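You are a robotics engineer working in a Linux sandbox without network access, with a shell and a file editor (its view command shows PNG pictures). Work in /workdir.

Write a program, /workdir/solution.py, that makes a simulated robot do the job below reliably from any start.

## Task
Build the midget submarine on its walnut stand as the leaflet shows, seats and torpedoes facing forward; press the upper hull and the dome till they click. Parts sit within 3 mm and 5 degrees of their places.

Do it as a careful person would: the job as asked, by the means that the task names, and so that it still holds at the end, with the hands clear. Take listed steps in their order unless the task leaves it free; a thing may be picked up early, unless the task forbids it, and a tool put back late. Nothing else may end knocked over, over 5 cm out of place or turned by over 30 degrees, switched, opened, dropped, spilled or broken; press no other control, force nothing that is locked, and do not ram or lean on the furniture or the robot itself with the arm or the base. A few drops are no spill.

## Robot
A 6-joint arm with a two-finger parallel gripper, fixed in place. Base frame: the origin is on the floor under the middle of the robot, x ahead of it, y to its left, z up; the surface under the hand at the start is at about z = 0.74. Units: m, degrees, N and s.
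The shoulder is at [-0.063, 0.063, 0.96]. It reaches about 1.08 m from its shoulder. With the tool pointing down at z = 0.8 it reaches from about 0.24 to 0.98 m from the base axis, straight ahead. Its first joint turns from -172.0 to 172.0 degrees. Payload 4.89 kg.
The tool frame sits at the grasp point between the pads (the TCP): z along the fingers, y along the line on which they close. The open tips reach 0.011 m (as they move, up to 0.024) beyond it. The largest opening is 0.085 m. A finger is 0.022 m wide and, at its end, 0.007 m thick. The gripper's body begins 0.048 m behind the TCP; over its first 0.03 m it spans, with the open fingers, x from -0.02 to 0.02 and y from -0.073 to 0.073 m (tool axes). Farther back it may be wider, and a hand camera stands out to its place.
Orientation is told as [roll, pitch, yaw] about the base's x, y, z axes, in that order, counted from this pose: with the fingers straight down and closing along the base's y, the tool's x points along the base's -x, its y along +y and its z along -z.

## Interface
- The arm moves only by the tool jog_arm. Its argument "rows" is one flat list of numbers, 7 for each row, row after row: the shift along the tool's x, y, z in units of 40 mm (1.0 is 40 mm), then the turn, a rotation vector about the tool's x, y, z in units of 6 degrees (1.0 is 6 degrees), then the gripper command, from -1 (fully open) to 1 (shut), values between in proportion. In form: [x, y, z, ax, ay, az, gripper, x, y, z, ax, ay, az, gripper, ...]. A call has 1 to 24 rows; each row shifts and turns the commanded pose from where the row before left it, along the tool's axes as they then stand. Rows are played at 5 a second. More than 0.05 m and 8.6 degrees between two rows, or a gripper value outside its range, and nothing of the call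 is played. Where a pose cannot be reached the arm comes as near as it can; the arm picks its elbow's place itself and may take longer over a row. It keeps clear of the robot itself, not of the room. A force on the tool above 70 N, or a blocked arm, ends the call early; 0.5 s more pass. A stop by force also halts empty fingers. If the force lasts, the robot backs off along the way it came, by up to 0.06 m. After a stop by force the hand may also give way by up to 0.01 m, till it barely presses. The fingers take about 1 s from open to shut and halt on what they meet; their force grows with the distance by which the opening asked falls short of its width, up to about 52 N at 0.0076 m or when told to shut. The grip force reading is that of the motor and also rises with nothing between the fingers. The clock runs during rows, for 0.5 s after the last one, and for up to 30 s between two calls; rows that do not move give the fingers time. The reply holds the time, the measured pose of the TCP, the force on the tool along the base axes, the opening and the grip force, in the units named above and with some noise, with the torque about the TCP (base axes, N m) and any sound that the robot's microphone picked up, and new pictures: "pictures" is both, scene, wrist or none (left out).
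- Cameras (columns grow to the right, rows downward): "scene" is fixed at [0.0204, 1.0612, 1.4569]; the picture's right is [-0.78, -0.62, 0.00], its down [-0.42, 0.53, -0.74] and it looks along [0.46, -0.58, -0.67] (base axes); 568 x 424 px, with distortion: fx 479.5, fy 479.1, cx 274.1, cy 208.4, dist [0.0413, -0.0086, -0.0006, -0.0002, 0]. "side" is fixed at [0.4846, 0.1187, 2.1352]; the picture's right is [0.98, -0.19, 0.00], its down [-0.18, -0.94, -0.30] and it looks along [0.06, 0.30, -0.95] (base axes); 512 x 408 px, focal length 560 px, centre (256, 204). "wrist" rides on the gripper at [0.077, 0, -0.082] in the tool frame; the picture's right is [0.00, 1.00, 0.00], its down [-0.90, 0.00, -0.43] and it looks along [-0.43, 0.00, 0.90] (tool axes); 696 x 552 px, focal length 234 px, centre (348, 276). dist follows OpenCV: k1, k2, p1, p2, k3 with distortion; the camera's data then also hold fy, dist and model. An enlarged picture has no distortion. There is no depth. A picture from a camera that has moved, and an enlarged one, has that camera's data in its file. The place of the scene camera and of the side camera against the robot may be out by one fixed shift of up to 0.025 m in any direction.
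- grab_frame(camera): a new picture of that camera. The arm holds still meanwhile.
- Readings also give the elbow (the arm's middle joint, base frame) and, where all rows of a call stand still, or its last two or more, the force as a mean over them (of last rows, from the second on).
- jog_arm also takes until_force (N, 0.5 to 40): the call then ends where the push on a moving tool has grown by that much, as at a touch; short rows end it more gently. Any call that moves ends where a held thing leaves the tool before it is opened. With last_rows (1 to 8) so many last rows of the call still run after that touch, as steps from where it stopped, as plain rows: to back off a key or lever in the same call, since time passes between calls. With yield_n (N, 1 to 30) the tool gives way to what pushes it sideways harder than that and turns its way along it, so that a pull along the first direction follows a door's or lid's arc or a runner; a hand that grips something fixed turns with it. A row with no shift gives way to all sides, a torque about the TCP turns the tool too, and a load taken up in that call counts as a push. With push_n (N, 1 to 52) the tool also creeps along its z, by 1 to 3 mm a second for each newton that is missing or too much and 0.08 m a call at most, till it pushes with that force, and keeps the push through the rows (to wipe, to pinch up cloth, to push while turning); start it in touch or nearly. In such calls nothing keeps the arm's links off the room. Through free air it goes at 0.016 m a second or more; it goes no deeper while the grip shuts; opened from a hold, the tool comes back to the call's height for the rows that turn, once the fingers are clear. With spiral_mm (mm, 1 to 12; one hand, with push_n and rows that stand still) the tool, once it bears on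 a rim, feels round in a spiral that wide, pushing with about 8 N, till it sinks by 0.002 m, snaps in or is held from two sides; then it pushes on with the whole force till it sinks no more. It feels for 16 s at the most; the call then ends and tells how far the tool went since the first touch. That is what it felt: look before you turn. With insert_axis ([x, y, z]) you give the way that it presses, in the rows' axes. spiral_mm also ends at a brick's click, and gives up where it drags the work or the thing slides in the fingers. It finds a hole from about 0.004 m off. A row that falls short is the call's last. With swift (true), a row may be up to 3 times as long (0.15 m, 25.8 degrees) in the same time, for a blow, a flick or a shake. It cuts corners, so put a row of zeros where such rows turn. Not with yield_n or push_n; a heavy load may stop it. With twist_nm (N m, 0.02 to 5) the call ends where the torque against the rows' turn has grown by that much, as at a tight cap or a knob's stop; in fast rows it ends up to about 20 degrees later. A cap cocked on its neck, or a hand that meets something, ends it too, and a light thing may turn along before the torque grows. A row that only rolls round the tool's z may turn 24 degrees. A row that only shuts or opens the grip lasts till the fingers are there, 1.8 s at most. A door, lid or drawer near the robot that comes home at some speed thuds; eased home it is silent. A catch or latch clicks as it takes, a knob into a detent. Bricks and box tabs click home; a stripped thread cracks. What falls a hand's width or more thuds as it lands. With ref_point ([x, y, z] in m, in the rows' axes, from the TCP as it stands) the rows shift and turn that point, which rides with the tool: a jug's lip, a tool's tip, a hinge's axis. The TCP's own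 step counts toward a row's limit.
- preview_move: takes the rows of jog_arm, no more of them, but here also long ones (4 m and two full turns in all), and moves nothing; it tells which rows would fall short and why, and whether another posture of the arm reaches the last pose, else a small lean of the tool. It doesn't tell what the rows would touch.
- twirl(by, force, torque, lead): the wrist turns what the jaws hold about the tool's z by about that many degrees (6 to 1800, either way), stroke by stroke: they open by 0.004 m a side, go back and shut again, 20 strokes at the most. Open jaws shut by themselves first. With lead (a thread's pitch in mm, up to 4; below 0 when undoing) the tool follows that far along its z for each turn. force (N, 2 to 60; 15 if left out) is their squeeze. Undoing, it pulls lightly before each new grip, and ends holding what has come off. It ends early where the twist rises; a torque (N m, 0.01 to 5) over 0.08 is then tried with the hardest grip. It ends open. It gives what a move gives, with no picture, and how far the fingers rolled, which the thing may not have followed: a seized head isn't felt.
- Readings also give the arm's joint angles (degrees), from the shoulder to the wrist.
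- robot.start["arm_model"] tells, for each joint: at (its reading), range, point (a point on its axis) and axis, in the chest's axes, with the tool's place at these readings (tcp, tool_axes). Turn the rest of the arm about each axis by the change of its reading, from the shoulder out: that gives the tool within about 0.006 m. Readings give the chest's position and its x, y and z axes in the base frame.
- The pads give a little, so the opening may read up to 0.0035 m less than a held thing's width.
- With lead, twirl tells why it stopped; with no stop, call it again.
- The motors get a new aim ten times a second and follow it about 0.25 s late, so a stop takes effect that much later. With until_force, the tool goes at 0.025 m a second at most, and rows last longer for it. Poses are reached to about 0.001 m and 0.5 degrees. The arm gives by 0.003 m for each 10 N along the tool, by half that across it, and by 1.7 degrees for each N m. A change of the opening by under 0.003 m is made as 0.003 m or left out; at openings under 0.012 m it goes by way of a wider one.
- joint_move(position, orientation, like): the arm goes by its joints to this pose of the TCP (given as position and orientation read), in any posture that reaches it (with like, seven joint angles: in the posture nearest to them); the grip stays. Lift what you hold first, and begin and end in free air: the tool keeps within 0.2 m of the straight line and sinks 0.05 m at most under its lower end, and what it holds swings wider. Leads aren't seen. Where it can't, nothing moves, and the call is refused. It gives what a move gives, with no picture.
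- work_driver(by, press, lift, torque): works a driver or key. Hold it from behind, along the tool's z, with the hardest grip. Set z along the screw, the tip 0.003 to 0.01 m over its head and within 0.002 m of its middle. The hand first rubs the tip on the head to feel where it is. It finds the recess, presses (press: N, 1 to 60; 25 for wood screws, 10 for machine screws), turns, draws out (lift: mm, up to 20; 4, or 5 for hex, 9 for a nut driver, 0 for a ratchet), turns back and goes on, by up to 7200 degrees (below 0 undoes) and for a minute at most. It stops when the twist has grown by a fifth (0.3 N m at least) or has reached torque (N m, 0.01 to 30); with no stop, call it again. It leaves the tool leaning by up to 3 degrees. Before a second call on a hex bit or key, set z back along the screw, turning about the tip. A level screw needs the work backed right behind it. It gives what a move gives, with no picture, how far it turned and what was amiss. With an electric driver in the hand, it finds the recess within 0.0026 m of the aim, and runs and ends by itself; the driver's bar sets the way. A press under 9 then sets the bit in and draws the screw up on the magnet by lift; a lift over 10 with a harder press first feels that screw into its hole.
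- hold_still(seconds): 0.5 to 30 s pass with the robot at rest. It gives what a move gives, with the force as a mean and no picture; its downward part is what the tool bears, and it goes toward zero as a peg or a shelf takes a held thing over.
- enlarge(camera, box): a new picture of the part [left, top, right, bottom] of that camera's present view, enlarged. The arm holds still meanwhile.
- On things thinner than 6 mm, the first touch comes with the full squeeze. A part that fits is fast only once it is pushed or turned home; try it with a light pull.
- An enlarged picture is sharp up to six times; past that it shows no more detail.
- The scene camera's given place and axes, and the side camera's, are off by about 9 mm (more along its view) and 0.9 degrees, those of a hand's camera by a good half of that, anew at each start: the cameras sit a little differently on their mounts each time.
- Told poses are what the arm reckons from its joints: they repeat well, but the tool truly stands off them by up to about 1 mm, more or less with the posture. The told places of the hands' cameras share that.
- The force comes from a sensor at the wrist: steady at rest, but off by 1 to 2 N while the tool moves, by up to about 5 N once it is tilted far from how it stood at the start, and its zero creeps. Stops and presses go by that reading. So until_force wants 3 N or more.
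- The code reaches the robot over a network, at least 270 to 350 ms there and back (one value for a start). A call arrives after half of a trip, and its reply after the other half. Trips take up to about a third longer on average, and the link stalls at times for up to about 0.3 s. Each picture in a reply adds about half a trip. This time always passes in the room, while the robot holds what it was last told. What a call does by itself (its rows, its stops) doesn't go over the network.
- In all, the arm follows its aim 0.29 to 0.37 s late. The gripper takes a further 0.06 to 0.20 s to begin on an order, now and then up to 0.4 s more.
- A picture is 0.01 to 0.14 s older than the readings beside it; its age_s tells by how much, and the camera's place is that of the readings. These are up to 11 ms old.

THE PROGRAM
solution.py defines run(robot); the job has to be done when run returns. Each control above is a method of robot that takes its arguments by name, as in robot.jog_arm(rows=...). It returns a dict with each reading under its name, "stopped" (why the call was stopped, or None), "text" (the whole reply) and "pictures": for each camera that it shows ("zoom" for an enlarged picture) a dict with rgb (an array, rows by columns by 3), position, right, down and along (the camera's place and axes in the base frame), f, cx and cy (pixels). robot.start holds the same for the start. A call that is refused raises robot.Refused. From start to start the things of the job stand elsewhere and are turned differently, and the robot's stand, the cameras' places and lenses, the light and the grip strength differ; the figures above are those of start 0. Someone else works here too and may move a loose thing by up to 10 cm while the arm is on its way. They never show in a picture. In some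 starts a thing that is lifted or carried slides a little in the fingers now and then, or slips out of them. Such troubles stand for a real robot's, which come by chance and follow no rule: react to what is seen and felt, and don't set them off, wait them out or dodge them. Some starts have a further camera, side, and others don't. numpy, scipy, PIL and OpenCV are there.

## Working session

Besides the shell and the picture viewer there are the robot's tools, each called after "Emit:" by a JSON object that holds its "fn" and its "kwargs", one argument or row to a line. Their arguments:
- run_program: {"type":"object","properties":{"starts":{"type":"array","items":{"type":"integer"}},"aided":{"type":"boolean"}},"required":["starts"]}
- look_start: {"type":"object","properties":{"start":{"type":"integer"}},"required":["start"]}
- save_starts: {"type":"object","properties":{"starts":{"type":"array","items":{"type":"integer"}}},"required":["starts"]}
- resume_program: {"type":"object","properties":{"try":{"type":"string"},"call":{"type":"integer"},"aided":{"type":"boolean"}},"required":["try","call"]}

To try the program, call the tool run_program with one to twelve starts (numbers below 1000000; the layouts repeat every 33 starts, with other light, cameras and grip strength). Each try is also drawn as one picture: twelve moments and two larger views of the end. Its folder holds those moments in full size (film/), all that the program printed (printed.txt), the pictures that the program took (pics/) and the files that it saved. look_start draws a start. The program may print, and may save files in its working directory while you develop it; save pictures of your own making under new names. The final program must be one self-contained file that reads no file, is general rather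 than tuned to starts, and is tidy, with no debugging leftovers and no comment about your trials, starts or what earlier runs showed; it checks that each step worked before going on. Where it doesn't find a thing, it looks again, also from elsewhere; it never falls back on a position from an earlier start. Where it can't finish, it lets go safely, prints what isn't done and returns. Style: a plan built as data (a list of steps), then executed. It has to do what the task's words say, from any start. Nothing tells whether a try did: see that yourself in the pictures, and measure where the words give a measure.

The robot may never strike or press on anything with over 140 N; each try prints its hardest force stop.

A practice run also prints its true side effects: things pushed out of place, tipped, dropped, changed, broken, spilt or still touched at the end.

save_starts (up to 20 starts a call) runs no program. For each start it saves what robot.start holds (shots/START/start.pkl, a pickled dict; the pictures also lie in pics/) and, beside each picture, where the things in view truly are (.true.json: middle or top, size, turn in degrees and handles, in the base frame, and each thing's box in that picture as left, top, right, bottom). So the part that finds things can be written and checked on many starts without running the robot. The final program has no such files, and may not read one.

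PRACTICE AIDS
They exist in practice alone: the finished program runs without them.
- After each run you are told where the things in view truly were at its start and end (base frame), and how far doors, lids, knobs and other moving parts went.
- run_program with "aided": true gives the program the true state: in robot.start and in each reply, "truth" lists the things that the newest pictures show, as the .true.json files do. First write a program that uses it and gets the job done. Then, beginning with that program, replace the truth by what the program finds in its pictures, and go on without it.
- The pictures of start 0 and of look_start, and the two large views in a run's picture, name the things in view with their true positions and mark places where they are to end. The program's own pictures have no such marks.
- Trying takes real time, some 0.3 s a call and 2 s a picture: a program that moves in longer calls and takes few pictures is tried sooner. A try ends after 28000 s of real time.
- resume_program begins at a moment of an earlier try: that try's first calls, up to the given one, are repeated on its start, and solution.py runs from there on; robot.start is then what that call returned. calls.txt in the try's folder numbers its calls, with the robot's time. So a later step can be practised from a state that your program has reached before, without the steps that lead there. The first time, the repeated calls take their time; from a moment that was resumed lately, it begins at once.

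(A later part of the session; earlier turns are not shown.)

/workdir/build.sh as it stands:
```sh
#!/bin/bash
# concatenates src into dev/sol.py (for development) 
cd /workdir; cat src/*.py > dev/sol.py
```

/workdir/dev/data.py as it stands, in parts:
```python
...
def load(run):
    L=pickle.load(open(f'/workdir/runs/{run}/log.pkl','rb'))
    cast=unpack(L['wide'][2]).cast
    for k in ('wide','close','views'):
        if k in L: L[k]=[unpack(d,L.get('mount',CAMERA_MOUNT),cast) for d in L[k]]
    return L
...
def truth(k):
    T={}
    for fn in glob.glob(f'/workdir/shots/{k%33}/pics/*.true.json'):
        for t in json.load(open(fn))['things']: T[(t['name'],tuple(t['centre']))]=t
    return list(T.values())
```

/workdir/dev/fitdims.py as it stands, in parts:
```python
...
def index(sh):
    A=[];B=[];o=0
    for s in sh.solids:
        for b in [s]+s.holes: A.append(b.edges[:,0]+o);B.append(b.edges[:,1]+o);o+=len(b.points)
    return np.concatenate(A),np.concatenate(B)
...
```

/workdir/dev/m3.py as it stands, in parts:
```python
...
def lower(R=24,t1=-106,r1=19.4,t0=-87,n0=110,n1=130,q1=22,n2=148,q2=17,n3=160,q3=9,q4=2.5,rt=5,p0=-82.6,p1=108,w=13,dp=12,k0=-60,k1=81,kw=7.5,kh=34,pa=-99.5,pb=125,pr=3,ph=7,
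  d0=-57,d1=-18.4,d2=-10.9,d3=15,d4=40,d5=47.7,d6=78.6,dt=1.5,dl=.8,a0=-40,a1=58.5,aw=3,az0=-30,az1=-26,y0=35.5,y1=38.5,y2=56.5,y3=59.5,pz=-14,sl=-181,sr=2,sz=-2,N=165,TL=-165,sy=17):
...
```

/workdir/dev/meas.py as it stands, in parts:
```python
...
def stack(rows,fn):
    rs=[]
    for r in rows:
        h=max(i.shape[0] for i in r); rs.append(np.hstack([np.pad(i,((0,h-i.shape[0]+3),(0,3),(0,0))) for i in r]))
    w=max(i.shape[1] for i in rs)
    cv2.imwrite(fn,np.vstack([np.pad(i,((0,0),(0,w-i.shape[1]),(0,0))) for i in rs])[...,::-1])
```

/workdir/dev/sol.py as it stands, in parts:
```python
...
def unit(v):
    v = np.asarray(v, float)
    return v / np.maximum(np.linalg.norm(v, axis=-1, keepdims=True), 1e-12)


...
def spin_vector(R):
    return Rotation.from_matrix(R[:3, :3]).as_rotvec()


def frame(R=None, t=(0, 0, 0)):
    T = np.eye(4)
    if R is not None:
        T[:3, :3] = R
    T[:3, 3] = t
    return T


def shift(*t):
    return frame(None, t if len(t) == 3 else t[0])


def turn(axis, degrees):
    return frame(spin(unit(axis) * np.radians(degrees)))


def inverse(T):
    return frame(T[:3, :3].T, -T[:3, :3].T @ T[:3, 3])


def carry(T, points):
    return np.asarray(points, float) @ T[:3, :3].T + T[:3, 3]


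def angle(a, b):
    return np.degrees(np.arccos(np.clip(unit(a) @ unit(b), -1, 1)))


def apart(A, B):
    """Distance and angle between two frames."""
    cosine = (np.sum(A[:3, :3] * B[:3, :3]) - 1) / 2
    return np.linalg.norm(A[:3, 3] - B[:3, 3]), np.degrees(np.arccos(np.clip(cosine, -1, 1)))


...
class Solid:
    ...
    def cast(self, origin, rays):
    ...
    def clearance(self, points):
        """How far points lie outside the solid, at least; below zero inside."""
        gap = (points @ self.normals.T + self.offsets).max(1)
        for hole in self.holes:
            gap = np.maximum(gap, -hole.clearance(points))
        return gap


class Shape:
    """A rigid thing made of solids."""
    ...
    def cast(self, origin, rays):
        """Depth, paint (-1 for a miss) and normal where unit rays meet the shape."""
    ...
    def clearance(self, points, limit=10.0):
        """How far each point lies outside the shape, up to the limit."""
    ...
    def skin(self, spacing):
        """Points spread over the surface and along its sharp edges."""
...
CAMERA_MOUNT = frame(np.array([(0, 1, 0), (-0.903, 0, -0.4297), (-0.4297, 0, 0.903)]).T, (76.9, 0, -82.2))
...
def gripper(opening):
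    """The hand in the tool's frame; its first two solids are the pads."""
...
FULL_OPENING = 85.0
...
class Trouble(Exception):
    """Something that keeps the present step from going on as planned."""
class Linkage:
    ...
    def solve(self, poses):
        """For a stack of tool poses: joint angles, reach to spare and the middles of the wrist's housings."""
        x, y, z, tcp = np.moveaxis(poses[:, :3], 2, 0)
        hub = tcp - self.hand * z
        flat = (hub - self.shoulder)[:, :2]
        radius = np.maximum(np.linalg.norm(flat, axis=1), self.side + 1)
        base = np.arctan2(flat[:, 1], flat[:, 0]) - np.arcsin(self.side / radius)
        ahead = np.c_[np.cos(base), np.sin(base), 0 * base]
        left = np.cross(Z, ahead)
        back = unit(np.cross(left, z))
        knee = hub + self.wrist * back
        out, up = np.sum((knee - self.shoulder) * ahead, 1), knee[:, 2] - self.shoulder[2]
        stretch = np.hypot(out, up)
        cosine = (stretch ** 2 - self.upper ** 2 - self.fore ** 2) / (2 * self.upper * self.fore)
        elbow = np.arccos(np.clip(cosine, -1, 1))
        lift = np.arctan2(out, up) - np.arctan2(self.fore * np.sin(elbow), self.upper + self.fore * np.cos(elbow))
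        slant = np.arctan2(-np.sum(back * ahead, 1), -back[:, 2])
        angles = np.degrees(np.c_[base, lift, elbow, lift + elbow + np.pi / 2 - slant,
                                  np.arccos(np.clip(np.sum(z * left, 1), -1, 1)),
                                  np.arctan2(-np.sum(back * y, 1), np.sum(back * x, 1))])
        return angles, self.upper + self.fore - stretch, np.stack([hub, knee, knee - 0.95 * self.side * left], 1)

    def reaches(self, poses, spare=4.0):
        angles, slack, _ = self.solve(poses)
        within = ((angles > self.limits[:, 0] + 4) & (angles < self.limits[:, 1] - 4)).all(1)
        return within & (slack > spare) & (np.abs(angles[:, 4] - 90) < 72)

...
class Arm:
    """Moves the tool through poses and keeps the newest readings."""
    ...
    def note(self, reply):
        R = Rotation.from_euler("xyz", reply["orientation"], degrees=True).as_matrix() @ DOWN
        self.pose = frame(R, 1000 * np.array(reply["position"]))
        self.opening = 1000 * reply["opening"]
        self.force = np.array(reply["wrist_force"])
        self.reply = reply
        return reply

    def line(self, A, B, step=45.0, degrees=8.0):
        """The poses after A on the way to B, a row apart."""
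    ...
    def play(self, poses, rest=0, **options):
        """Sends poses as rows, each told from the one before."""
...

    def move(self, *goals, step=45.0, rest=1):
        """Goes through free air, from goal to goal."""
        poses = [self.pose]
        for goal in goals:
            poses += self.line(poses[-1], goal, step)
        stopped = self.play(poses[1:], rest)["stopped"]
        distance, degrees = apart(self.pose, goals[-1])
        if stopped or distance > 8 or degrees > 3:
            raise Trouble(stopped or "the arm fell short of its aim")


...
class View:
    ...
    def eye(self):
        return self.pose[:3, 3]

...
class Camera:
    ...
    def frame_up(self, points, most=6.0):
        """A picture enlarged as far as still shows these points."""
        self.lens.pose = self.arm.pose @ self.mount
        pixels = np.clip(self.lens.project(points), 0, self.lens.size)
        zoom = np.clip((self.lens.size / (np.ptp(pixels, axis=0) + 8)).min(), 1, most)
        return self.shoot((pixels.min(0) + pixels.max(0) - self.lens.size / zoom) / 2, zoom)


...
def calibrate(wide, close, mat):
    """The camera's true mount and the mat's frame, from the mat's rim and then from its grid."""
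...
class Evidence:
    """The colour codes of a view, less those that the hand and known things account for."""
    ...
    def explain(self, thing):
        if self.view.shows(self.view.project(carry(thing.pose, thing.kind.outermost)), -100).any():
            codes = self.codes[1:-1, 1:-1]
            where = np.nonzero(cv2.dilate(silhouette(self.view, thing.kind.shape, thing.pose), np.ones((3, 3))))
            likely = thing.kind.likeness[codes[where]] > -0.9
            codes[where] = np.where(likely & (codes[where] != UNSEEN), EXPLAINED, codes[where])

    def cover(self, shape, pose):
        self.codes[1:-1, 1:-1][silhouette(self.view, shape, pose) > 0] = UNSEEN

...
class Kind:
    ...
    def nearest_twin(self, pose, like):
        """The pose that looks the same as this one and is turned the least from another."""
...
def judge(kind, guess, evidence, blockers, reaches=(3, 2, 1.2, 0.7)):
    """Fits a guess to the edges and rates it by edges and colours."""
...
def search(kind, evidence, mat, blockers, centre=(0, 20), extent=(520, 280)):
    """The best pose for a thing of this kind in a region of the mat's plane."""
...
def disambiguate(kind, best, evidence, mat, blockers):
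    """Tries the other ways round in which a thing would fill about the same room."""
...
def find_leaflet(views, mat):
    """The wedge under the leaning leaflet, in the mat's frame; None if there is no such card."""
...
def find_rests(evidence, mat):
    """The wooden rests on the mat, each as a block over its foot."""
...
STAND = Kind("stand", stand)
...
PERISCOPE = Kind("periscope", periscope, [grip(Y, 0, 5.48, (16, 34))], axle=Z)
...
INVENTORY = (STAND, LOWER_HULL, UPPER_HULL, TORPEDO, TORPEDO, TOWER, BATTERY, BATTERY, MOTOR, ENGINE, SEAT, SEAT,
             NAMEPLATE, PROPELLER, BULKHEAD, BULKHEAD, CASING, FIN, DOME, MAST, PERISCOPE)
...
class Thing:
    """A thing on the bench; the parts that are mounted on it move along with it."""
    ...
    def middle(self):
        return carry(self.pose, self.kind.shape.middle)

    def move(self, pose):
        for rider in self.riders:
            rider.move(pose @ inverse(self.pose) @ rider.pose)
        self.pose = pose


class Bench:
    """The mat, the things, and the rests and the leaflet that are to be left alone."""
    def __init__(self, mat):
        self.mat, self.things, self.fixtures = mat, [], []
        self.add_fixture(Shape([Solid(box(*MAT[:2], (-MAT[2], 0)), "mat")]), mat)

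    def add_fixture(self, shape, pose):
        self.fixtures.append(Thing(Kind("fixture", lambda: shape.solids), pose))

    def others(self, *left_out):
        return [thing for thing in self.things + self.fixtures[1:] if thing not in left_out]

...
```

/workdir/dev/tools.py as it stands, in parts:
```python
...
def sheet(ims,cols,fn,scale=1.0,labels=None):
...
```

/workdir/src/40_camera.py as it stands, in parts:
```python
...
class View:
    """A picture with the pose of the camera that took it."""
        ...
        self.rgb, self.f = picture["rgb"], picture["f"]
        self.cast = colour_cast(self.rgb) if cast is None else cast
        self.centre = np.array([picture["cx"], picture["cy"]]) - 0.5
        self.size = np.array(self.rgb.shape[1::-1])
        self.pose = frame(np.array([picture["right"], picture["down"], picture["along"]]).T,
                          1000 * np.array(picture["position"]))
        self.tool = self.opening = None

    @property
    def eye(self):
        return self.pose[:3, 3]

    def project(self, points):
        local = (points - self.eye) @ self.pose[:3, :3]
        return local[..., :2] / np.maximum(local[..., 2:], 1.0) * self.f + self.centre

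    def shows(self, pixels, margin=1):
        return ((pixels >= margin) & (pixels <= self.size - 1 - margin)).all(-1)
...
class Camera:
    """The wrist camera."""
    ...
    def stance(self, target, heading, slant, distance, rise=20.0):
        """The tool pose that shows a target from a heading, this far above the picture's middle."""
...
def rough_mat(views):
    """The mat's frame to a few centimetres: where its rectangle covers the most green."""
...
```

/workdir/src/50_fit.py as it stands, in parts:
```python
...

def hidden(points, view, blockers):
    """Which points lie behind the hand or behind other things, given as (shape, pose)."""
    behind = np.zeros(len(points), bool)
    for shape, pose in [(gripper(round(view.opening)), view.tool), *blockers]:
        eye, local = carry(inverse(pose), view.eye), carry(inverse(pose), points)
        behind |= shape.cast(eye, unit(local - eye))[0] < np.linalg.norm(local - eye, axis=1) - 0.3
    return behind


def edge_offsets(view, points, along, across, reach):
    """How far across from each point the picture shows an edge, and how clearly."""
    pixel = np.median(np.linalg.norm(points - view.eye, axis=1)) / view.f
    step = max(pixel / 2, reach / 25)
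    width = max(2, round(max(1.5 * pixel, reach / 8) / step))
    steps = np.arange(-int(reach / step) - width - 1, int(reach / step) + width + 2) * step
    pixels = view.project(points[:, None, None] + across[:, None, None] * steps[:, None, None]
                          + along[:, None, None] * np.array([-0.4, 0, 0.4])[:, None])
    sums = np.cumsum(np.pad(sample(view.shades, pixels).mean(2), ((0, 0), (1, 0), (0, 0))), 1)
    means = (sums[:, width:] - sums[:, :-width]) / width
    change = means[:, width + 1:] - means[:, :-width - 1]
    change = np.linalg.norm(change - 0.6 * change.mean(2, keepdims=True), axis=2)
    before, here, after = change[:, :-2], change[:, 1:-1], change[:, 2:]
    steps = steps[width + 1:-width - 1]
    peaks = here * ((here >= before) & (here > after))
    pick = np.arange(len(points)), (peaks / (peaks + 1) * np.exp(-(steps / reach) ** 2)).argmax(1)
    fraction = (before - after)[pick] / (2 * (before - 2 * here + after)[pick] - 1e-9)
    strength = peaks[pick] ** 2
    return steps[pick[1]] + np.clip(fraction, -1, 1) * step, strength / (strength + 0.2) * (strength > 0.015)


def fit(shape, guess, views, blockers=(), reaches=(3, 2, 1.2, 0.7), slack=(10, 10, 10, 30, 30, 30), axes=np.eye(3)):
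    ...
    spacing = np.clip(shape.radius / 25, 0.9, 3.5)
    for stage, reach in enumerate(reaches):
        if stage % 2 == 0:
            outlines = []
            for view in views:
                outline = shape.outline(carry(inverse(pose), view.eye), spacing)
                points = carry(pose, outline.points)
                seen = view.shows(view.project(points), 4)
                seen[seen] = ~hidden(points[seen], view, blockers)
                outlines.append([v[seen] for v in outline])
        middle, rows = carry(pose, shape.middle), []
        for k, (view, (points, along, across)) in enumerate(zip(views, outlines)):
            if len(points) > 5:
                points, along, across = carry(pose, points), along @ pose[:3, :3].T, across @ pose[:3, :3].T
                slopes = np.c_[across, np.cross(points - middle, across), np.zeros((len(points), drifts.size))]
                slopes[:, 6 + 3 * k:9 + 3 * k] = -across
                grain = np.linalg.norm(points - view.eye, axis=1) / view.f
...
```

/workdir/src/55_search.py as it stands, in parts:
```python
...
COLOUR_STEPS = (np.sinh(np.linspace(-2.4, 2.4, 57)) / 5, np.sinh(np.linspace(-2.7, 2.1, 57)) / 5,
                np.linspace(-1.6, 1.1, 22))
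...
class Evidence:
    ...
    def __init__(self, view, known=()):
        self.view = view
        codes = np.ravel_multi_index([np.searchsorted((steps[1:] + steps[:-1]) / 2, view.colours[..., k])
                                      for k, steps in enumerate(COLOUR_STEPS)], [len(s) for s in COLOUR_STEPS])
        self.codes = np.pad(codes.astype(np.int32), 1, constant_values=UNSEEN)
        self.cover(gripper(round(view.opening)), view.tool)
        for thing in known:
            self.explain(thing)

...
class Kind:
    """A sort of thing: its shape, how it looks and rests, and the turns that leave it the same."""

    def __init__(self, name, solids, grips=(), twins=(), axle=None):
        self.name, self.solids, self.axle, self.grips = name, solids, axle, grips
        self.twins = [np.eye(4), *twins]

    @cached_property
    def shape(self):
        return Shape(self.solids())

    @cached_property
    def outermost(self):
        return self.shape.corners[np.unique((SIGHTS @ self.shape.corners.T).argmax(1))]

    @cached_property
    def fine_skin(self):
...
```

```bash
cd /workdir; rm -rf runs/003_start0/pics runs/004_start0/pics runs/006_start9/pics
python3 - <<'E'
import re
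p='src/40_camera.py'; s=open(p).read()
s=s.replace('''    @cached_property
    def tones(self):''','''    @property
    def tones(self):''').replace('''    @cached_property
    def greenness(self):''','''    @property
    def greenness(self):''').replace('''    @cached_property
    def colours(self):''','''    @property
    def colours(self):''')
open(p,'w').write(s)
p='src/55_search.py'; s=open(p).read()
s=s.replace('''        codes = np.ravel_multi_index([np.searchsorted((steps[1:] + steps[:-1]) / 2, view.colours[..., k])
                                      for k, steps in enumerate(COLOUR_STEPS)], [len(s) for s in COLOUR_STEPS])''',
'''        codes = np.ravel_multi_index([np.searchsorted((steps[1:] + steps[:-1]) / 2, channel) for steps, channel
                                      in zip(COLOUR_STEPS, cv2.split(view.colours))], [len(s) for s in COLOUR_STEPS])''')
open(p,'w').write(s)
p='src/50_fit.py'; s=open(p).read()
old=s[s.index('def hidden'):s.index('def edge_offsets')]
new='''def hidden(points, eye, blockers):
    """Which points lie behind other things, given as (shape, pose)."""
    behind = np.zeros(len(points), bool)
    for shape, pose in blockers:
        origin, local = carry(inverse(pose), eye), carry(inverse(pose), points)
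        behind |= shape.cast(origin, unit(local - origin))[0] < np.linalg.norm(local - origin, axis=1) - 0.3
    return behind


'''
s=s.replace(old,new).replace('~hidden(points[seen], view, blockers)','~hidden(points[seen], view.eye, [(gripper(round(view.opening)), view.tool), *blockers])')
open(p,'w').write(s)
E
./build.sh; cat > dev/t_cov.py <<'E'
import sys; sys.path.insert(0,'/workdir/dev')
from data import *
class R: start=pickle.load(open('/workdir/shots/17/start.pkl','rb'))
arm=Arm(R); cam=Camera(arm)
ims=[]
for mv in (605,690,780):
    mat=turn(Z,-45)@shift(0,mv,750); ahead=45
    cells=np.stack(np.meshgrid(np.arange(-650,651,10.),np.arange(330,-300,-10.),[0]),-1)[:,:,0]; P=carry(mat,cells); P[...,2]+=10
    cov=np.zeros(P.shape[:2]); n=0
    for v,slant0 in ((-110,15),(110,5)):
        for u in (400,200,0,-200,-400):
            target=carry(mat,(u,v,0))
            for slant in range(slant0,60,5):
                pose=cam.stance(target,ahead,slant,265,15)
                if arm.linkage.reaches(pose[None],10)[0]: break
            print(slant,end=' ')
            L=cam.lens; L.pose=pose@cam.mount; q=L.project(P); d=np.linalg.norm(P-L.eye,axis=2)
            for x in ((0,348) if abs(u)<300 else (174,348 if u>0 else 0)):
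                cov+=((q>(x,50))&(q<(x+348,50+276))).all(-1)&(d<430)
    print()
    im=cv2.applyColorMap(np.uint8(np.clip(cov,0,6)*42),cv2.COLORMAP_JET)[...,::-1].copy(); im=cv2.resize(im,None,fx=5,fy=5,interpolation=0)
    cv2.rectangle(im,(135,75),(515,255),(255,255,255)); ims.append(im)
sheet(ims,1,'/tmp/a.png')
E
python3 dev/t_cov.py; python3 - <<'E'
import sys; sys.path.insert(0,'/workdir/dev')
from data import *
P=[]
for k in range(33):
    s=pickle.load(open(f'/workdir/shots/{k}/start.pkl','rb')); mat=rough_mat([View(p) for p in s['pictures'].values()])
    for t in truth(k):
        q=carry(inverse(mat),np.array(t['centre'])*1000)
        if abs(q[0])>400 or abs(q[1])>190: print(k,t['name'],q.round(),end='; ')
E
```

```text
15 15 15 15 15 5 5 5 5 5 
15 15 15 15 15 10 5 5 5 15 
15 15 15 15 15 20 15 10 15 25 
0 tail fin [350. 216.  -2.]; 2 blue electric motor [-282.  197.   10.]; 2 black air mast [318. 195.  12.]; 3 crew seat [-357.  222.    1.]; 3 tail fin [424.  32.  -5.]; 6 red battery bank [-409.  -18.    3.]; 6 black air mast [ 214. -195.   12.]; 7 green diesel engine [-416.    1.    3.]; 11 crew seat [-418.  108.    1.]; 11 crew seat [-394.  192.    8.]; 12 red battery bank [-420.   11.    4.]; 14 red battery bank [-413.   20.    4.]; 16 crew seat [-280.  211.    1.]; 17 blue electric motor [-402.   70.    2.]; 17 green diesel engine [-344.  214.    3.]; 17 bow casing [ 214. -205.   -1.]; 19 red battery bank [-312.  190.    3.]; 20 red battery bank [-417.  180.    3.]; 21 red battery bank [-402.    6.    4.]; 22 tail fin [405.  59.  12.]; 24 tail fin [401. 131.  -5.]; 26 crew seat [-413.   33.    0.]; 27 conning tower [412.  83.   5.]; 28 crew seat [-400.   35.    1.]; 30 crew seat [-409.   78.    3.]; 30 red battery bank [-373.  191.   12.]; 32 ring propeller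 [283. 216.  -4.]; 
```

View /tmp/a.png

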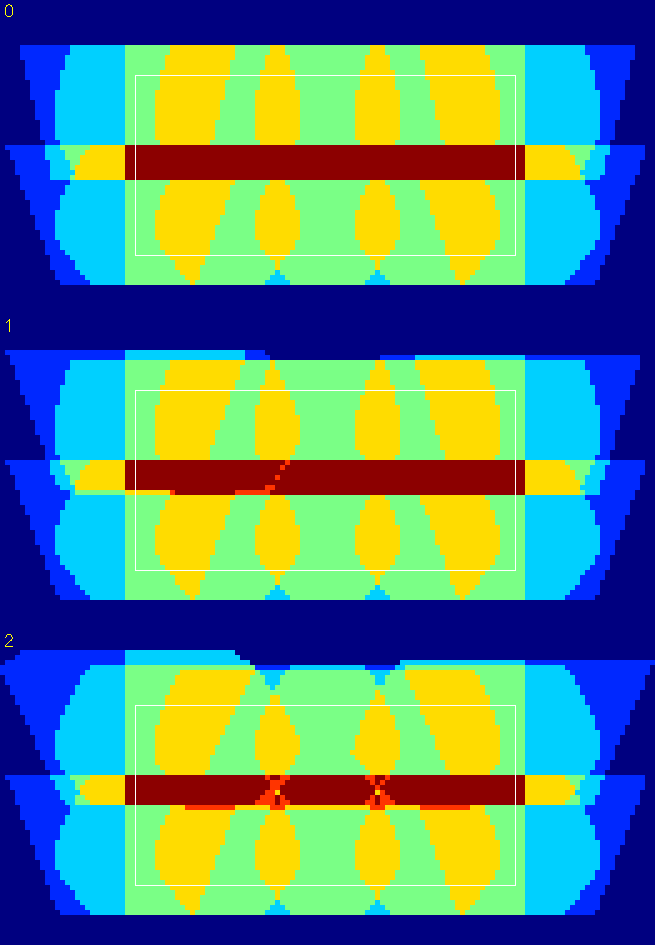

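```bash
cd /workdir; python3 - <<'E'
p='src/30_arm.py'; s=open(p).read()
s=s.replace('''        return angles, self.upper + self.fore - stretch, np.stack([hub, knee, knee - 0.95 * self.side * left], 1)
''','''        heel = knee - 0.95 * self.side * left
        forearm = ahead * np.sin(lift + elbow)[:, None] + Z * np.cos(lift + elbow)[:, None]
        housings = np.stack([hub, knee, heel, heel - 110 * forearm, heel - 220 * forearm], 1)
        return angles, self.upper + self.fore - stretch, housings
''').replace("the middles of the wrist's housings","the middles of the arm's last housings")
old=s[s.index('    def move(self, *goals'):]
new='''    def move(self, *goals, step=45.0):
        """Goes through free air, from goal to goal."""
        poses = [self.pose]
        for goal in goals:
            if np.any(np.greater(apart(poses[-1], goal), 0.02)):
                poses += self.line(poses[-1], goal, step) + [goal]
        stopped = self.play(poses[1:] or goals[-1:])["stopped"]
        distance, degrees = apart(self.pose, goals[-1])
        if stopped or distance > 8 or degrees > 3:
            raise Trouble(stopped or "the arm fell short of its aim")

    def settle(self, goal):
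        """Goes to a pose nearby, to a fraction of a millimetre."""
        for _ in range(4):
            if np.all(np.less(apart(self.pose, goal), (0.2, 0.16))):
                break
            self.play(self.line(self.pose, goal, 10), rest=2)

    def feel(self, goal, force, step):
        """Goes slowly towards a pose; tells whether it met something on the way."""
        return bool(self.play(self.line(self.pose, goal, step), rest=1, until_force=force)["stopped"])

    def set_opening(self, opening):
        self.asked = float(np.clip(opening, 0, FULL_OPENING))
        self.play([], rest=2)
'''
s=s.replace(old,new)
open(p,'w').write(s)
E
cat > src/75_pilot.py <<'E'


# ---------------------------------------------------------------- moving about the bench

AIR = 22.0
LEAST_CRUISE = 45.0


@lru_cache(maxsize=None)
def hand_skin(opening):
    return gripper(opening).skin(14.0)


class Pilot:
    """Finds ways through the air for the hand and for the load that it holds."""

    def __init__(self, arm, bench):
        self.arm, self.bench = arm, bench
        self.load = self.hold = None

    def points(self, poses):
        points = hand_skin(round(max(self.arm.opening, self.arm.asked) / 2) * 2)
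        if self.load:
            points = np.r_[points, carry(inverse(self.hold), self.load.kind.coarse_skin)]
        return points @ poses[:, :3, :3].transpose(0, 2, 1) + poses[:, None, :3, 3]

    def gaps(self, poses, limit=AIR):
        """For each pose of the tool, the least room round the hand, the load and the arm."""
        housings = self.arm.linkage.solve(poses)[2]
        return np.minimum(self.bench.clearance(self.points(poses), limit, self.load).min(1),
                          self.bench.clearance(housings, limit + 52, self.load).min(1) - 52)

    def raised(self, pose, level):
        """The pose lifted till nothing hangs below a level, and drawn in till the arm reaches it."""
        pose = shift(0, 0, max(level - self.points(pose[None])[..., 2].min(), 0)) @ pose
        inward = -unit(pose[:3, 3] * (1, 1, 0))
        options = np.array([shift(inward * distance) @ pose for distance in range(0, 400, 10)])
        return options[self.arm.linkage.reaches(options, 2).argmax()]

    def passable(self, A, B, room):
        poses = np.array([A] + self.arm.line(A, B, 15))
        return self.arm.linkage.reaches(poses[1:], 0.5).all() and self.gaps(poses).min() >= room

    def travel(self, goal):
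        """Goes up, across and down again, no higher than need be."""
        start = self.arm.pose
        room = np.minimum(self.gaps(np.array([start, goal])) - 2.5, 8)
        for height in np.arange(LEAST_CRUISE, 420, 25):
            up, over = (self.raised(pose, self.bench.mat[2, 3] + height) for pose in (start, goal))
            if self.passable(up, over, AIR - 1) and self.passable(start, up, room[0]) and self.passable(over, goal, room[1]):
                return self.arm.move(up, over, goal)
        raise Trouble("there is no clear way there")
E
cat > src/80_scout.py <<'E'


# ---------------------------------------------------------------- looking for things and at them

# Spots on the mat with the heading, slant and rise from which they are seen to calibrate the camera.
CALIBRATION = (((-200, -20), -70, 35, 20), ((-150, 0), 0, 35, 25), ((0, -60), 0, -5, 5),
               ((150, 0), 30, 15, 10), ((200, -20), 80, 35, 20))
# Rows across the mat with their least slant, and the stations along each.
SWEEP = ((-110, 15, (400, 200, 0, -200, -400)), (120, 5, (-400, -200, 0, 200, 400)))


def heading_of(mat):
    return np.degrees(np.arctan2(mat[1, 1], mat[0, 1]))


def find_mat(arm, camera):
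    """Calibrates the camera on the mat and returns the mat's frame."""
    mat = rough_mat([View(picture) for picture in arm.robot.start["pictures"].values()])
    wide, close = [], []
    for spot, heading, slant, rise in CALIBRATION:
        arm.move(camera.stance(carry(mat, (*spot, 0)), heading_of(mat) + heading, slant, 270, rise))
        wide.append(camera.shoot())
        close.append(camera.shoot((174, 30), 2))
    camera.mount, mat = calibrate(wide, close, mat)
    return mat


class Scout:
    """Keeps the bench's record of things true to what the camera sees."""

    def __init__(self, camera, pilot):
        self.camera, self.pilot, self.bench, self.arm = camera, pilot, pilot.bench, pilot.arm

    def usable(self, poses):
        poses = np.array(poses)
        poses = poses[self.arm.linkage.reaches(poses, 8)]
        return poses[self.pilot.gaps(poses, 30) >= 30] if len(poses) else poses

    def sweep(self):
        """Pictures of the whole mat and of the table round it."""
        views, mat = [], self.bench.mat
        for across, least, stations in SWEEP:
            for along in stations:
                poses = self.usable([self.camera.stance(carry(mat, (along, across, 0)), heading_of(mat), slant, distance, 15)
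                                     for distance in (265, 340) for slant in range(least, 50, 5)])
                if len(poses):
                    self.pilot.travel(poses[0])
                    views += [self.camera.shoot((left, 50), 2) for left in
                              (174 if along < -300 else 348, 174 if along > 300 else 0)]
        return views

    def take_stock(self):
        """Looks the bench over, and finds anew whatever is not where it was."""
        bench, views = self.bench, self.sweep()
        if bench.leaflet is None:
            bench.leaflet = find_leaflet(views, bench.mat)
            if bench.leaflet:
                bench.add_fixture(bench.leaflet, bench.mat)
        evidence = [Evidence(view) for view in views]
        for item in evidence if bench.leaflet else ():
            item.cover(bench.leaflet, bench.mat)
        for thing in list(bench.things):
            if not thing.mounted and thing.kind is not STAND:
                if not plausible(judge(thing.kind, thing.pose, evidence, bench.blockers(thing))):
                    bench.things.remove(thing)
        for thing, item in itertools.product(bench.things, evidence):
            item.explain(thing)
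        for k, kind in enumerate(INVENTORY):
            if sum(thing.kind is kind for thing in bench.things) < INVENTORY[:k + 1].count(kind):
                self.seek(kind, evidence)
        for rest in find_rests(evidence, bench.mat):
            if bench.rest_at(rest.middle) is None:
                bench.add_fixture(rest, np.eye(4))

    def seek(self, kind, evidence):
        bench = self.bench
        finds = [search(kind, evidence, bench.mat, bench.blockers())]
        if kind is PERISCOPE:
            finds += [judge(kind, shift(*rest.middle[:2], bench.mat[2, 3]), evidence, bench.blockers(), (5, 3, 2, 1.2, 0.7))
                      for rest in find_rests(evidence, bench.mat)]
        find = max(finds, key=lambda find: find.worth)
        if plausible(find):
            bench.things.append(Thing(kind, kind.nearest_twin(find.pose, bench.mat)))
            for item in evidence:
                item.explain(bench.things[-1])

    def stances(self, points, count, *left_out):
        """Tool poses from which some points are in plain sight, each from another side."""
        target = (points.min(0) + points.max(0)) / 2
        distance = 150 + 0.6 * np.linalg.norm(points - target, axis=1).max()
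        poses = self.usable([self.camera.stance(target, heading, slant, distance + extra, np.clip(35 - slant, 0, 20))
                             for heading in range(0, 360, 20) for slant in (20, 38, 55) for extra in (0, 50, 110)])
        if not len(poses):
            raise Trouble("there is no place to look from")
        near = [(shape, pose) for shape, pose in self.bench.blockers(*left_out)
                if np.linalg.norm(carry(pose, shape.middle) - target) < shape.radius + 150]
        sights = (poses @ self.camera.mount)[:, :3, 3] - target
        worth = np.array([1.5 * np.mean(~hidden(points, target + sight, near)) - np.linalg.norm(sight) / 300
                          - abs(angle(sight, Z) - 42) / 100 for sight in sights])
        chosen, here = [], self.arm.pose
        for _ in range(count):
            spread = np.min([[min(angle(sight, sights[k]), 65) / 50 for sight in sights] for k in chosen] or [0], axis=0)
            joints = self.arm.linkage.solve(np.r_[[here], poses])[0]
            chosen.append(np.argmax(worth + spread - np.abs(joints[1:] - joints[0]).max(1) / 600))
            here = poses[chosen[-1]]
        return poses[chosen]

    def close_ups(self, thing, count=2):
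        points = carry(thing.pose, thing.kind.outermost)
        views = []
        for pose in self.stances(points, count, thing, *thing.riders):
            self.pilot.travel(pose)
            views.append(self.camera.frame_up(padded(points, 12)))
        return views

    def examine(self, thing):
        """Measures a loose thing from close by and returns the pictures."""
        bench, views = self.bench, self.close_ups(thing)
        evidence, blockers = [Evidence(view, bench.others(thing)[:len(bench.things) - 1]) for view in views], bench.blockers(thing)
        find = disambiguate(thing.kind, judge(thing.kind, thing.pose, evidence, blockers), evidence, bench.mat, blockers)
        if not convincing(find):
            raise Trouble(f"the {thing.kind.name} is not where it was")
        thing.move(thing.kind.nearest_twin(find.pose, thing.pose))
        return views


def padded(points, by):
    return (points[:, None] + by * np.r_[np.eye(3), -np.eye(3)]).reshape(-1, 3)


def plausible(find):
    return find.worth > 0.1


def convincing(find):
    return find.worth > 0.15 and find.support > 0.4
E
python3 - <<'E'
p='/workdir/src/65_world.py'; s=open(p).read()
s=s.replace("self.mat, self.things, self.fixtures = mat, [], []","self.mat, self.things, self.fixtures, self.leaflet = mat, [], [], None")
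s=s.replace('''    def others(self''','''    def rest_at(self, point):
        return next((rest for rest in self.fixtures[1:] if rest.kind.shape.clearance(carry(inverse(rest.pose), [point]))[0] < 3), None)

    def others(self''')
open(p,'w').write(s)
E
cat > dev/wrap.py <<'E'
"""dev wrapper: logging proxy, checkpoints"""
import sys,pickle,time,os,traceback; sys.path.insert(0,'/workdir/dev')
import sol
from sol import *
np.set_printoptions(suppress=True,precision=2,linewidth=200)
KINDS={k.name:k for k in INVENTORY}
class Proxy:
    def __init__(s,robot,start=None,n=0):
        s.r=robot; s.start=start or robot.start; s.n=n; s.Refused=robot.Refused; s.verbose=False
    def __getattr__(s,name):
        f=getattr(s.r,name)
        def g(**k):
            rep=f(**k); s.n+=1
            if rep.get('stopped') or s.verbose and name!='enlarge' or 'click' in rep['text'] or 'thud' in rep['text']:
                print('   #%d %s t=%.1f'%(s.n,name,rep['time_s']),{a:b for a,b in k.items() if a!='rows'},len(k.get('rows',[]))//7,np.array(rep['position'])*1000,rep['orientation'],'F',rep['wrist_force'],'M',rep['moment'],'op',rep['opening'],rep['finger_force'],'|',rep['stopped'],[l for l in rep['text'].split('\n') if 'sound' in l.lower() or 'hear' in l.lower()])
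            return rep
        return g
SHOTS=[]
_shoot=Camera.shoot
def shoot(self,*a,**k):
    v=_shoot(self,*a,**k); v.n=self.arm.robot.n
    with open('shots.pkl','ab') as f: pickle.dump(dict(n=v.n,f=v.f,centre=v.centre,tool=v.tool,opening=v.opening,mount=self.mount,cast=v.cast),f)
    return v
Camera.shoot=shoot
def dump_bench(b):
    ix={id(t):i for i,t in enumerate(b.things)}
    return dict(mat=b.mat,things=[(t.kind.name,t.pose,t.mounted,[ix[id(r)] for r in t.riders]) for t in b.things],
        fixtures=[(f.kind.shape.solids,f.pose) for f in b.fixtures[1:]],leaflet=b.leaflet and b.leaflet.solids)
def load_bench(d):
    b=Bench(d['mat']); b.things=[Thing(KINDS[n],p) for n,p,_,_ in d['things']]
    for t,(_,_,m,r) in zip(b.things,d['things']): t.mounted=m; t.riders=[b.things[i] for i in r]
    for so,p in d['fixtures']: b.add_fixture(Shape(so),p)
    b.leaflet=d['leaflet'] and Shape(d['leaflet'])
    return b
def checkpoint(robot,cam,bench,extra=None,tag=''):
    if not os.path.exists('start.pkl'): pickle.dump(robot.start,open('start.pkl','wb'))
    pickle.dump(dict(n=robot.n,mount=cam.mount,bench=dump_bench(bench),asked=cam.arm.asked,extra=extra),open('ck%d.pkl'%robot.n,'wb'))
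    print('== checkpoint',robot.n,tag,'t=%.0f cpu=%.0f'%(cam.arm.reply['time_s'],time.process_time()))
def restore(robot,run,n):
    d=pickle.load(open(f'/workdir/runs/{run}/ck{n}.pkl','rb'))
    px=Proxy(robot,pickle.load(open(f'/workdir/runs/{run}/start.pkl','rb')),n)
    arm=Arm(px); arm.note(robot.start); arm.asked=d['asked']; cam=Camera(arm); cam.mount=d['mount']
    return px,arm,cam,load_bench(d['bench']),d['extra']
def rel(ref,T):
    D=inverse(ref)@T; return 't%s r%s'%(D[:3,3].round(2),np.degrees(spin_vector(D)).round(2))
def show_bench(b):
    for t in b.things: print('  ',t.kind.name,carry(inverse(b.mat),t.middle).round(1),'tilt %.1f'%angle(t.pose[:3,2],Z),'base',t.middle.round(1))
    print('   rests',[carry(inverse(b.mat),f.middle).round().tolist() for f in b.fixtures[1:]])
E
cat > solution.py <<'E'
import sys; sys.path.insert(0,'/workdir/dev')
from wrap import *
def run(robot):
    robot=Proxy(robot); arm=Arm(robot); cam=Camera(arm)
    bench=Bench(find_mat(arm,cam)); pilot=Pilot(arm,bench); scout=Scout(cam,pilot)
    print(rel(CAMERA_MOUNT,cam.mount),bench.mat[:3,3])
    old=sol.plausible
    def pl(f): print('   find %.2f %.2f %.2f'%f[1:]); return old(f)
    sol.plausible=pl; sol.convincing=pl
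    scout.take_stock(); show_bench(bench); checkpoint(robot,cam,bench)
    for t in bench.things:
        p=t.pose
        try: scout.examine(t)
        except Trouble as e: print(e)
        print(t.kind.name,robot.n,rel(p,t.pose),'|',rel(bench.mat,t.pose))
    checkpoint(robot,cam,bench)
    robot.verbose=True
    for d in ((.3,0,0),(0,.3,0),(0,0,-.3),(-1,0,0),(0,-1,0),(0,0,-3)):
        g=arm.pose@shift(d); arm.play([g],2); print(d,rel(g,arm.pose))
    for a in (X,Y,Z):
        g=arm.pose@turn(a,.4); arm.play([g],2); print(a,rel(g,arm.pose))
    for o in (40,30,28,10,6,0,8,14):
        arm.set_opening(o); print(o,arm.opening)
E
./build.sh; python3 -c "import sys; sys.path.insert(0,'dev'); import wrap"
```

```text
(no output)
```

Emit:
{"fn": "run_program", "kwargs": {
  "starts": [9]
}}

```text
start 9: the program ran to its end; ended at 291 s after 146 calls; force stops 0; side effects: none; picture: runs/009_start9/film.png
truly, at the start (base frame, m): lower hull middle [0.376, 0.564, 0.77], turned -45.0 degrees; blue electric motor middle [0.4, 0.676, 0.764], turned -134.0 degrees; green diesel engine middle [0.479, 0.726, 0.764], turned 146.0 degrees; cream bulkhead middle [0.518, 0.793, 0.766], turned -45.0 degrees; crew seat middle [0.5, 0.678, 0.764], turned 112.0 degrees; red battery bank middle [0.449, 0.62, 0.762], turned 144.0 degrees; cream bulkhead middle [0.468, 0.843, 0.766], turned -45.0 degrees; crew seat middle [0.458, 0.783, 0.764], turned -176.0 degrees; red battery bank middle [0.371, 0.795, 0.762], turned 43.0 degrees; conning tower middle [0.827, 0.239, 0.769], turned -141.0 degrees; silver periscope middle [0.85, 0.355, 0.785], turned -45.0 degrees; black air mast middle [0.791, 0.436, 0.772], turned 35.0 degrees; bow casing middle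 [0.696, 0.346, 0.756], turned -47.0 degrees; tail fin middle [0.752, 0.293, 0.767], turned 44.0 degrees; ring propeller middle [0.613, 0.421, 0.764], turned 41.0 degrees; red-nosed torpedo middle [0.619, 0.692, 0.765], turned -45.0 degrees
truly, at the end (base frame, m): lower hull middle [0.376, 0.564, 0.77], turned -45.0 degrees; blue electric motor middle [0.4, 0.676, 0.764], turned -134.0 degrees; green diesel engine middle [0.479, 0.726, 0.764], turned 146.0 degrees; cream bulkhead middle [0.518, 0.793, 0.766], turned -45.0 degrees; crew seat middle [0.5, 0.678, 0.764], turned 112.0 degrees; red battery bank middle [0.449, 0.62, 0.762], turned 144.0 degrees; cream bulkhead middle [0.468, 0.843, 0.766], turned -45.0 degrees; crew seat middle [0.458, 0.783, 0.764], turned -176.0 degrees; red battery bank middle [0.371, 0.795, 0.762], turned 43.0 degrees; conning tower middle [0.827, 0.239, 0.769], turned -141.0 degrees; silver periscope middle [0.85, 0.355, 0.785], turned -45.0 degrees; black air mast middle [0.791, 0.436, 0.772], turned 35.0 degrees; bow casing middle [0.696, 0.346, 0.756], turned -47.0 degrees; tail fin middle [0.752, 0.293, 0.767], turned 44.0 degrees; ring propeller middle [0.613, 0.421, 0.764], turned 41.0 degrees; red-nosed torpedo middle [0.619, 0.692, 0.765], turned -45.0 degrees
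, 0.0] op 0.0851 0.0 | None []
(0, 0.3, 0) t[ 0.68 -0.12 -0.56] r[0. 0. 0.]
   #132 jog_arm t=268.3 {} 3 [840.1 356.2 858.1] [-0.2, -12.3, 20.2] F [0.0, 0.8, 0.0] M [-0.11, 0.0, 0.0] op 0.0851 0.1 | None []
(0, 0, -0.3) t[0.02 0.   0.4 ] r[0. 0. 0.]
   #133 jog_arm t=269.8 {} 3 [841.5 356.8 859.1] [-0.2, -12.3, 20.2] F [-0.5, 0.6, -0.6] M [-0.06, -0.1, -0.01] op 0.0851 0.1 | None []
(-1, 0, 0) t[-0.7   0.08 -0.65] r[0. 0. 0.]
   #134 jog_arm t=271.3 {} 3 [842.  355.4 859.2] [-0.2, -12.3, 20.2] F [-0.7, 0.9, -0.6] M [-0.12, -0.1, -0.01] op 0.0851 0.0 | None []
(0, -1, 0) t[-0.01 -0.49 -0.1 ] r[0. 0. 0.]
   #135 jog_arm t=272.9 {} 3 [841.  356.  861.6] [-0.2, -12.3, 20.2] F [-1.0, 0.9, -1.2] M [-0.11, -0.18, -0.02] op 0.0851 0.0 | None []
(0, 0, -3) t[0.2 0.9 0.5] r[0. 0. 0.]
   #136 jog_arm t=274.4 {} 3 [840.7 356.  862.3] [-0.6, -12.7, 19.8] F [-0.7, 0.5, -0.8] M [-0.07, -0.11, -0.01] op 0.0851 0.0 | None []
[1. 0. 0.] t[ 0.13  0.1  -0.74] r[ 0.09 -0.4   0.39]
   #137 jog_arm t=275.9 {} 3 [840.8 356.  862.3] [-0.5, -12.0, 19.8] F [-0.7, 1.3, -0.7] M [-0.2, -0.13, -0.04] op 0.0851 0.0 | None []
[0. 1. 0.] t[-0.09 -0.03  0.02] r[-0.1   0.3  -0.01]
   #138 jog_arm t=277.4 {} 3 [840.8 356.  862.3] [-0.5, -12.0, 19.8] F [-0.7, 1.1, -0.5] M [-0.16, -0.12, -0.03] op 0.0851 0.0 | None []
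[0. 0. 1.] t[0. 0. 0.] r[-0.   0.  -0.4]
   #139 jog_arm t=279.3 {} 2 [840.9 356.  861.9] [-0.5, -11.9, 19.8] F [-0.8, 1.0, -0.2] M [-0.15, -0.13, -0.03] op 0.04 0.1 | None []
40 40.0
   #140 jog_arm t=280.9 {} 2 [840.9 356.  861.9] [-0.5, -11.9, 19.8] F [-0.6, 1.1, -0.5] M [-0.16, -0.09, -0.03] op 0.0301 0.1 | None []
30 30.099999999999998
   #141 jog_arm t=282.2 {} 2 [840.9 356.  861.9] [-0.5, -11.9, 19.8] F [-0.7, 1.2, -0.3] M [-0.17, -0.11, -0.04] op 0.0272 0.2 | None []
28 27.2
   #142 jog_arm t=283.9 {} 2 [840.9 356.  861.9] [-0.5, -12.0, 19.8] F [-0.6, 1.3, -0.5] M [-0.2, -0.1, -0.04] op 0.0099 0.0 | None []
10 9.9
   #143 jog_arm t=286.1 {} 2 [840.9 356.  861.9] [-0.5, -11.9, 19.8] F [-0.7, 1.4, -0.2] M [-0.2, -0.11, -0.04] op 0.0064 0.1 | None []
6 6.4
   #144 jog_arm t=287.6 {} 2 [840.9 356.  861.9] [-0.5, -11.9, 19.8] F [-0.8, 1.2, -0.2] M [-0.17, -0.12, -0.03] op 0.0 32.1 | None []
0 0.0
   #145 jog_arm t=289.3 {} 2 [840.9 356.  861.9] [-0.5, -11.9, 19.8] F [-0.6, 1.1, -0.4] M [-0.16, -0.1, -0.03] op 0.008 0.1 | None []
8 8.0
   #146 jog_arm t=290.9 {} 2 [840.9 355.9 861.9] [-0.5, -11.9, 19.8] F [-0.8, 1.0, -0.6] M [-0.14, -0.13, -0.03] op 0.0141 0.0 | None []
14 14.1
```

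```bash
cd /workdir; grep -v "^   #1[34]" runs/009_start9/printed.txt | cut -c1-220 | awk '/find/{printf "%s",$0; next}{print}'
```

```text
t[-4.04 -5.96 -1.74] r[-0.63 -0.16  0.01] [591.09 506.55 750.15]
   find 0.55 0.49 0.86   find 0.80 0.74 0.79   find 0.64 0.66 0.81   find 0.70 0.81 0.86   find 0.63 0.74 0.82   find 0.94 0.88 0.80   find 1.05 0.85 0.81   find 0.87 0.75 0.80   find 0.93 0.73 0.79   find 0.86 0.69 0.67   find 0.77 0.66 0.73   find 0.75 0.71 0.71   find 0.79 0.79 0.83   find 0.83 0.67 0.82   find 0.84 0.82 0.76   find 0.80 0.78 0.76   find 0.73 0.82 0.62   find 0.75 0.71 0.72   find 0.95 0.91 0.86   find 0.75 0.83 0.71   find 0.40 0.70 0.31   stand [-2.1 31.6 26.5] tilt 1.1 base [612.  530.3 776.6]
   lower hull [-192.8 -112.    20.4] tilt 0.1 base [375.6 564.  770.6]
   upper hull [ 189.7 -129.2   16.9] tilt 0.3 base [633.5 281.  767. ]
   torpedo [-111.9  150.6   13.7] tilt 0.5 base [618.7 692.1 763.9]
   torpedo [112.  149.9  15.6] tilt 1.1 base [776.3 533.1 765.8]
   conning tower [356.1 -22.9  18.7] tilt 0.4 base [826.3 238.2 768.8]
   battery [-360.5   47.9   13.6] tilt 0.3 base [370.4 795.6 763.8]
   battery [-181.3  -20.7   11.9] tilt 179.7 base [448.4 620.3 762.1]
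   motor [-255.3  -15.7   14.3] tilt 1.0 base [399.7 676.2 764.4]
   engine [-235.6   75.    14.8] tilt 0.1 base [477.8 726.3 765. ]
   seat [-290.6  100.    14.5] tilt 1.9 base [456.7 782.9 764.6]
   seat [-186.7   56.1   14.4] tilt 0.5 base [499.  678.4 764.5]
   nameplate [149.6 -64.4  13.5] tilt 2.5 base [651.1 355.2 763.7]
   propeller [ 75.8 -45.4  14.2] tilt 1.7 base [612.5 420.8 764.3]
   bulkhead [-325.6  149.9   16. ] tilt 0.3 base [467.4 842.9 766.1]
   bulkhead [-255.5  149.9   15.6] tilt 0.8 base [516.8 793.3 765.8]
   bow casing [186.6 -39.4   6.5] tilt 2.0 base [695.  346.6 756.6]
   tail fin [263.8 -37.2  16.5] tilt 0.1 base [751.1 293.6 766.6]
   dome [206.4  52.4  10.1] tilt 0.8 base [774.  397.4 760.3]
   air mast [190.5  90.4  21.9] tilt 0.3 base [789.6 435.5 772. ]
   periscope [289.5  75.5  34.8] tilt 0.2 base [849.  354.9 784.9]
   rests [[-32.0, 304.0, 137.0], [151.0, -67.0, 4.0], [292.0, 78.0, 7.0], [346.0, 79.0, 7.0], [281.0, 127.0, 4.0], [-150.0, 142.0, 7.0], [-60.0, 141.0, 7.0], [74.0, 141.0, 7.0], [163.0, 142.0, 7.0], [-323.0, 152.0, 6.0],
== checkpoint 45  t=54 cpu=34
   find 0.65 0.51 0.89stand 49 t[ 2.1   1.59 -4.74] r[0.98 0.35 0.03] | t[ 0.21  1.16 -0.59] r[-0.07 -0.05  0.02]
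   find 0.84 0.68 0.77lower hull 53 t[ 0.33  0.71 -0.46] r[0.41 0.17 0.09] | t[-185.01 -111.28   33.5 ] r[0.48 0.12 0.08]
   find 0.71 0.68 0.80upper hull 57 t[ 0.98  0.05 -0.32] r[0.7  0.26 0.08] | t[ 190.64 -129.3    -0.37] r[0.36 0.24 0.07]
   find 0.62 0.68 0.76torpedo 61 t[ 0.12 -0.14  1.27] r[0.   0.84 0.4 ] | t[-112.63  150.47   14.98] r[0.   0.33 0.13]
   find 0.64 0.68 0.79torpedo 65 t[ 0.18  0.53 -0.27] r[ 0.   -0.2  -0.03] | t[111.29 150.44  15.35] r[0.   0.88 0.41]
   find 0.99 0.92 0.79conning tower 69 t[-0.14 -0.09 -0.18] r[-0.21 -0.07  0.13] | t[356.21 -21.97  -0.51] r[  0.13  -0.12 -95.77]
   find 0.99 0.76 0.71battery 73 t[ 0.19 -1.04 -0.68] r[-0.24  0.08 -0.13] | t[-359.53   48.03   -0.45] r[-0.01  0.09 88.06]
   find 1.06 0.81 0.70battery 77 t[ 1.1   0.29 25.65] r[179.79   0.07   0.19] | t[-180.19  -20.71   -0.31] r[0.12 0.08 8.82]
   find 1.06 0.83 0.76motor 81 t[ 0.47  0.59 -0.05] r[-0.81 -0.87 -0.04] | t[-254.51  -15.95   -0.52] r[ -0.17   0.11 -88.64]
   find 0.90 0.68 0.71engine 85 t[ 1.01  0.22 -0.09] r[-0.08  0.2  -0.08] | t[-234.68   75.4    -0.14] r[ 0.02  0.15 11.45]
   find 0.70 0.64 0.68seat 89 t[-0.31  0.56 -0.7 ] r[ 0.05 -1.5  -0.48] | t[-289.91  100.18   -0.63] r[  -0.06    0.91 -131.16]
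   find 0.77 0.68 0.72seat 93 t[-1.33 -0.47 -0.7 ] r[ 0.2   0.78 -0.17] | t[-185.58   56.12   -0.73] r[ -0.29   0.37 157.09]
   find 0.68 0.75 0.67nameplate 97 t[ 0.13 -0.57 -1.11] r[-1.89  0.17  0.01] | t[149.73 -64.42   1.45] r[ 0.59  0.04 -0.04]
   find 1.14 0.91 0.73propeller 101 t[ 0.04 -0.39 -0.58] r[0.   1.24 0.06] | t[ 76.24 -45.37  13.6 ] r[-0.93 -0.85 85.47]
   find 0.84 0.90 0.74bulkhead 105 t[ 0.47 -0.26 -0.67] r[ 0.03  0.16 -0.19] | t[-325.01  149.63   -0.6 ] r[-0.12 -0.07  0.11]
   find 0.79 0.82 0.79bulkhead 109 t[ 0.03  0.68 -0.55] r[ 0.15  0.76 -0.82] | t[-255.28  150.52   -0.83] r[-0.05  0.03 -0.54]
   find 0.64 0.69 0.66bow casing 113 t[ 0.52  0.26 -0.75] r[-0.69  0.41  0.42] | t[187.11 -38.89  -0.7 ] r[ 1.34  0.48 -1.48]
   find 0.78 0.69 0.87tail fin 117 t[ 0.57 -0.27 -0.47] r[-0.31 -0.06 -0.06] | t[264.05 -36.63  -0.84] r[-0.29 -0.17 88.75]
   find 0.86 0.79 0.81dome 121 t[ 0.5   1.8  -0.84] r[ 1.37 -0.11  0.  ] | t[206.78  54.13  -1.15] r[ 0.84  0.45 -0.01]
   find 0.74 0.79 0.72air mast 125 t[ 0.65  0.17 -0.43] r[-0.17  0.31  0.  ] | t[191.24  90.6   -0.54] r[-0.12  0.01 -0.  ]
   find 0.31 0.76 0.07periscope 129 t[ 0.28  0.67 -0.8 ] r[ 0.15 -0.11 -0.  ] | t[289.69  76.02  -1.03] r[-0.05  0.02  0.  ]
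== checkpoint 129  t=263 cpu=50
(0.3, 0, 0) t[-0.28  0.    0.1 ] r[-0.02 -0.   -0.1 ]
(0, 0.3, 0) t[ 0.68 -0.12 -0.56] r[0. 0. 0.]
(0, 0, -0.3) t[0.02 0.   0.4 ] r[0. 0. 0.]
(-1, 0, 0) t[-0.7   0.08 -0.65] r[0. 0. 0.]
(0, -1, 0) t[-0.01 -0.49 -0.1 ] r[0. 0. 0.]
(0, 0, -3) t[0.2 0.9 0.5] r[0. 0. 0.]
[1. 0. 0.] t[ 0.13  0.1  -0.74] r[ 0.09 -0.4   0.39]
[0. 1. 0.] t[-0.09 -0.03  0.02] r[-0.1   0.3  -0.01]
[0. 0. 1.] t[0. 0. 0.] r[-0.   0.  -0.4]
40 40.0
30 30.099999999999998
28 27.2
10 9.9
6 6.4
0 0.0
8 8.0
14 14.1
```

```bash
cd /workdir; cat > solution.py <<'E'
import sys; sys.path.insert(0,'/workdir/dev')
from wrap import *
def run(robot):
    robot,arm,cam,bench,_=restore(robot,'009_start9',129); pilot=Pilot(arm,bench); scout=Scout(cam,pilot)
    for spot,yaw,tilt in (((-71,40),0,0),((60,40),90,0),((-170,40),180,30),((100,90),-90,0)):
        g=bench.mat@shift(*spot,110)@turn(Z,yaw)@turn(Y,tilt)@frame(DOWN)
        pilot.travel(shift(0,0,25)@g); print('hover',rel(shift(0,0,25)@g,arm.pose))
        aim=arm.pose
        def go(P,step=3,rest=2):
            arm.play(arm.line(arm.pose,P,step),rest)
        go(g,5); print(' down',rel(g,arm.pose))
        arm.play([],3); print(' wait',rel(g,arm.pose))
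        for k in range(3):
            go(g); print(' corr',rel(g,arm.pose))
        for k in (1,2,3):
            h=shift(0,0,-4*k)@g
            step=inverse(arm.pose)@shift(0,0,-4)@arm.pose
            go(arm.pose@step,1.5); print(' on  ',rel(h,arm.pose))
E
```

```text
(no output)
```

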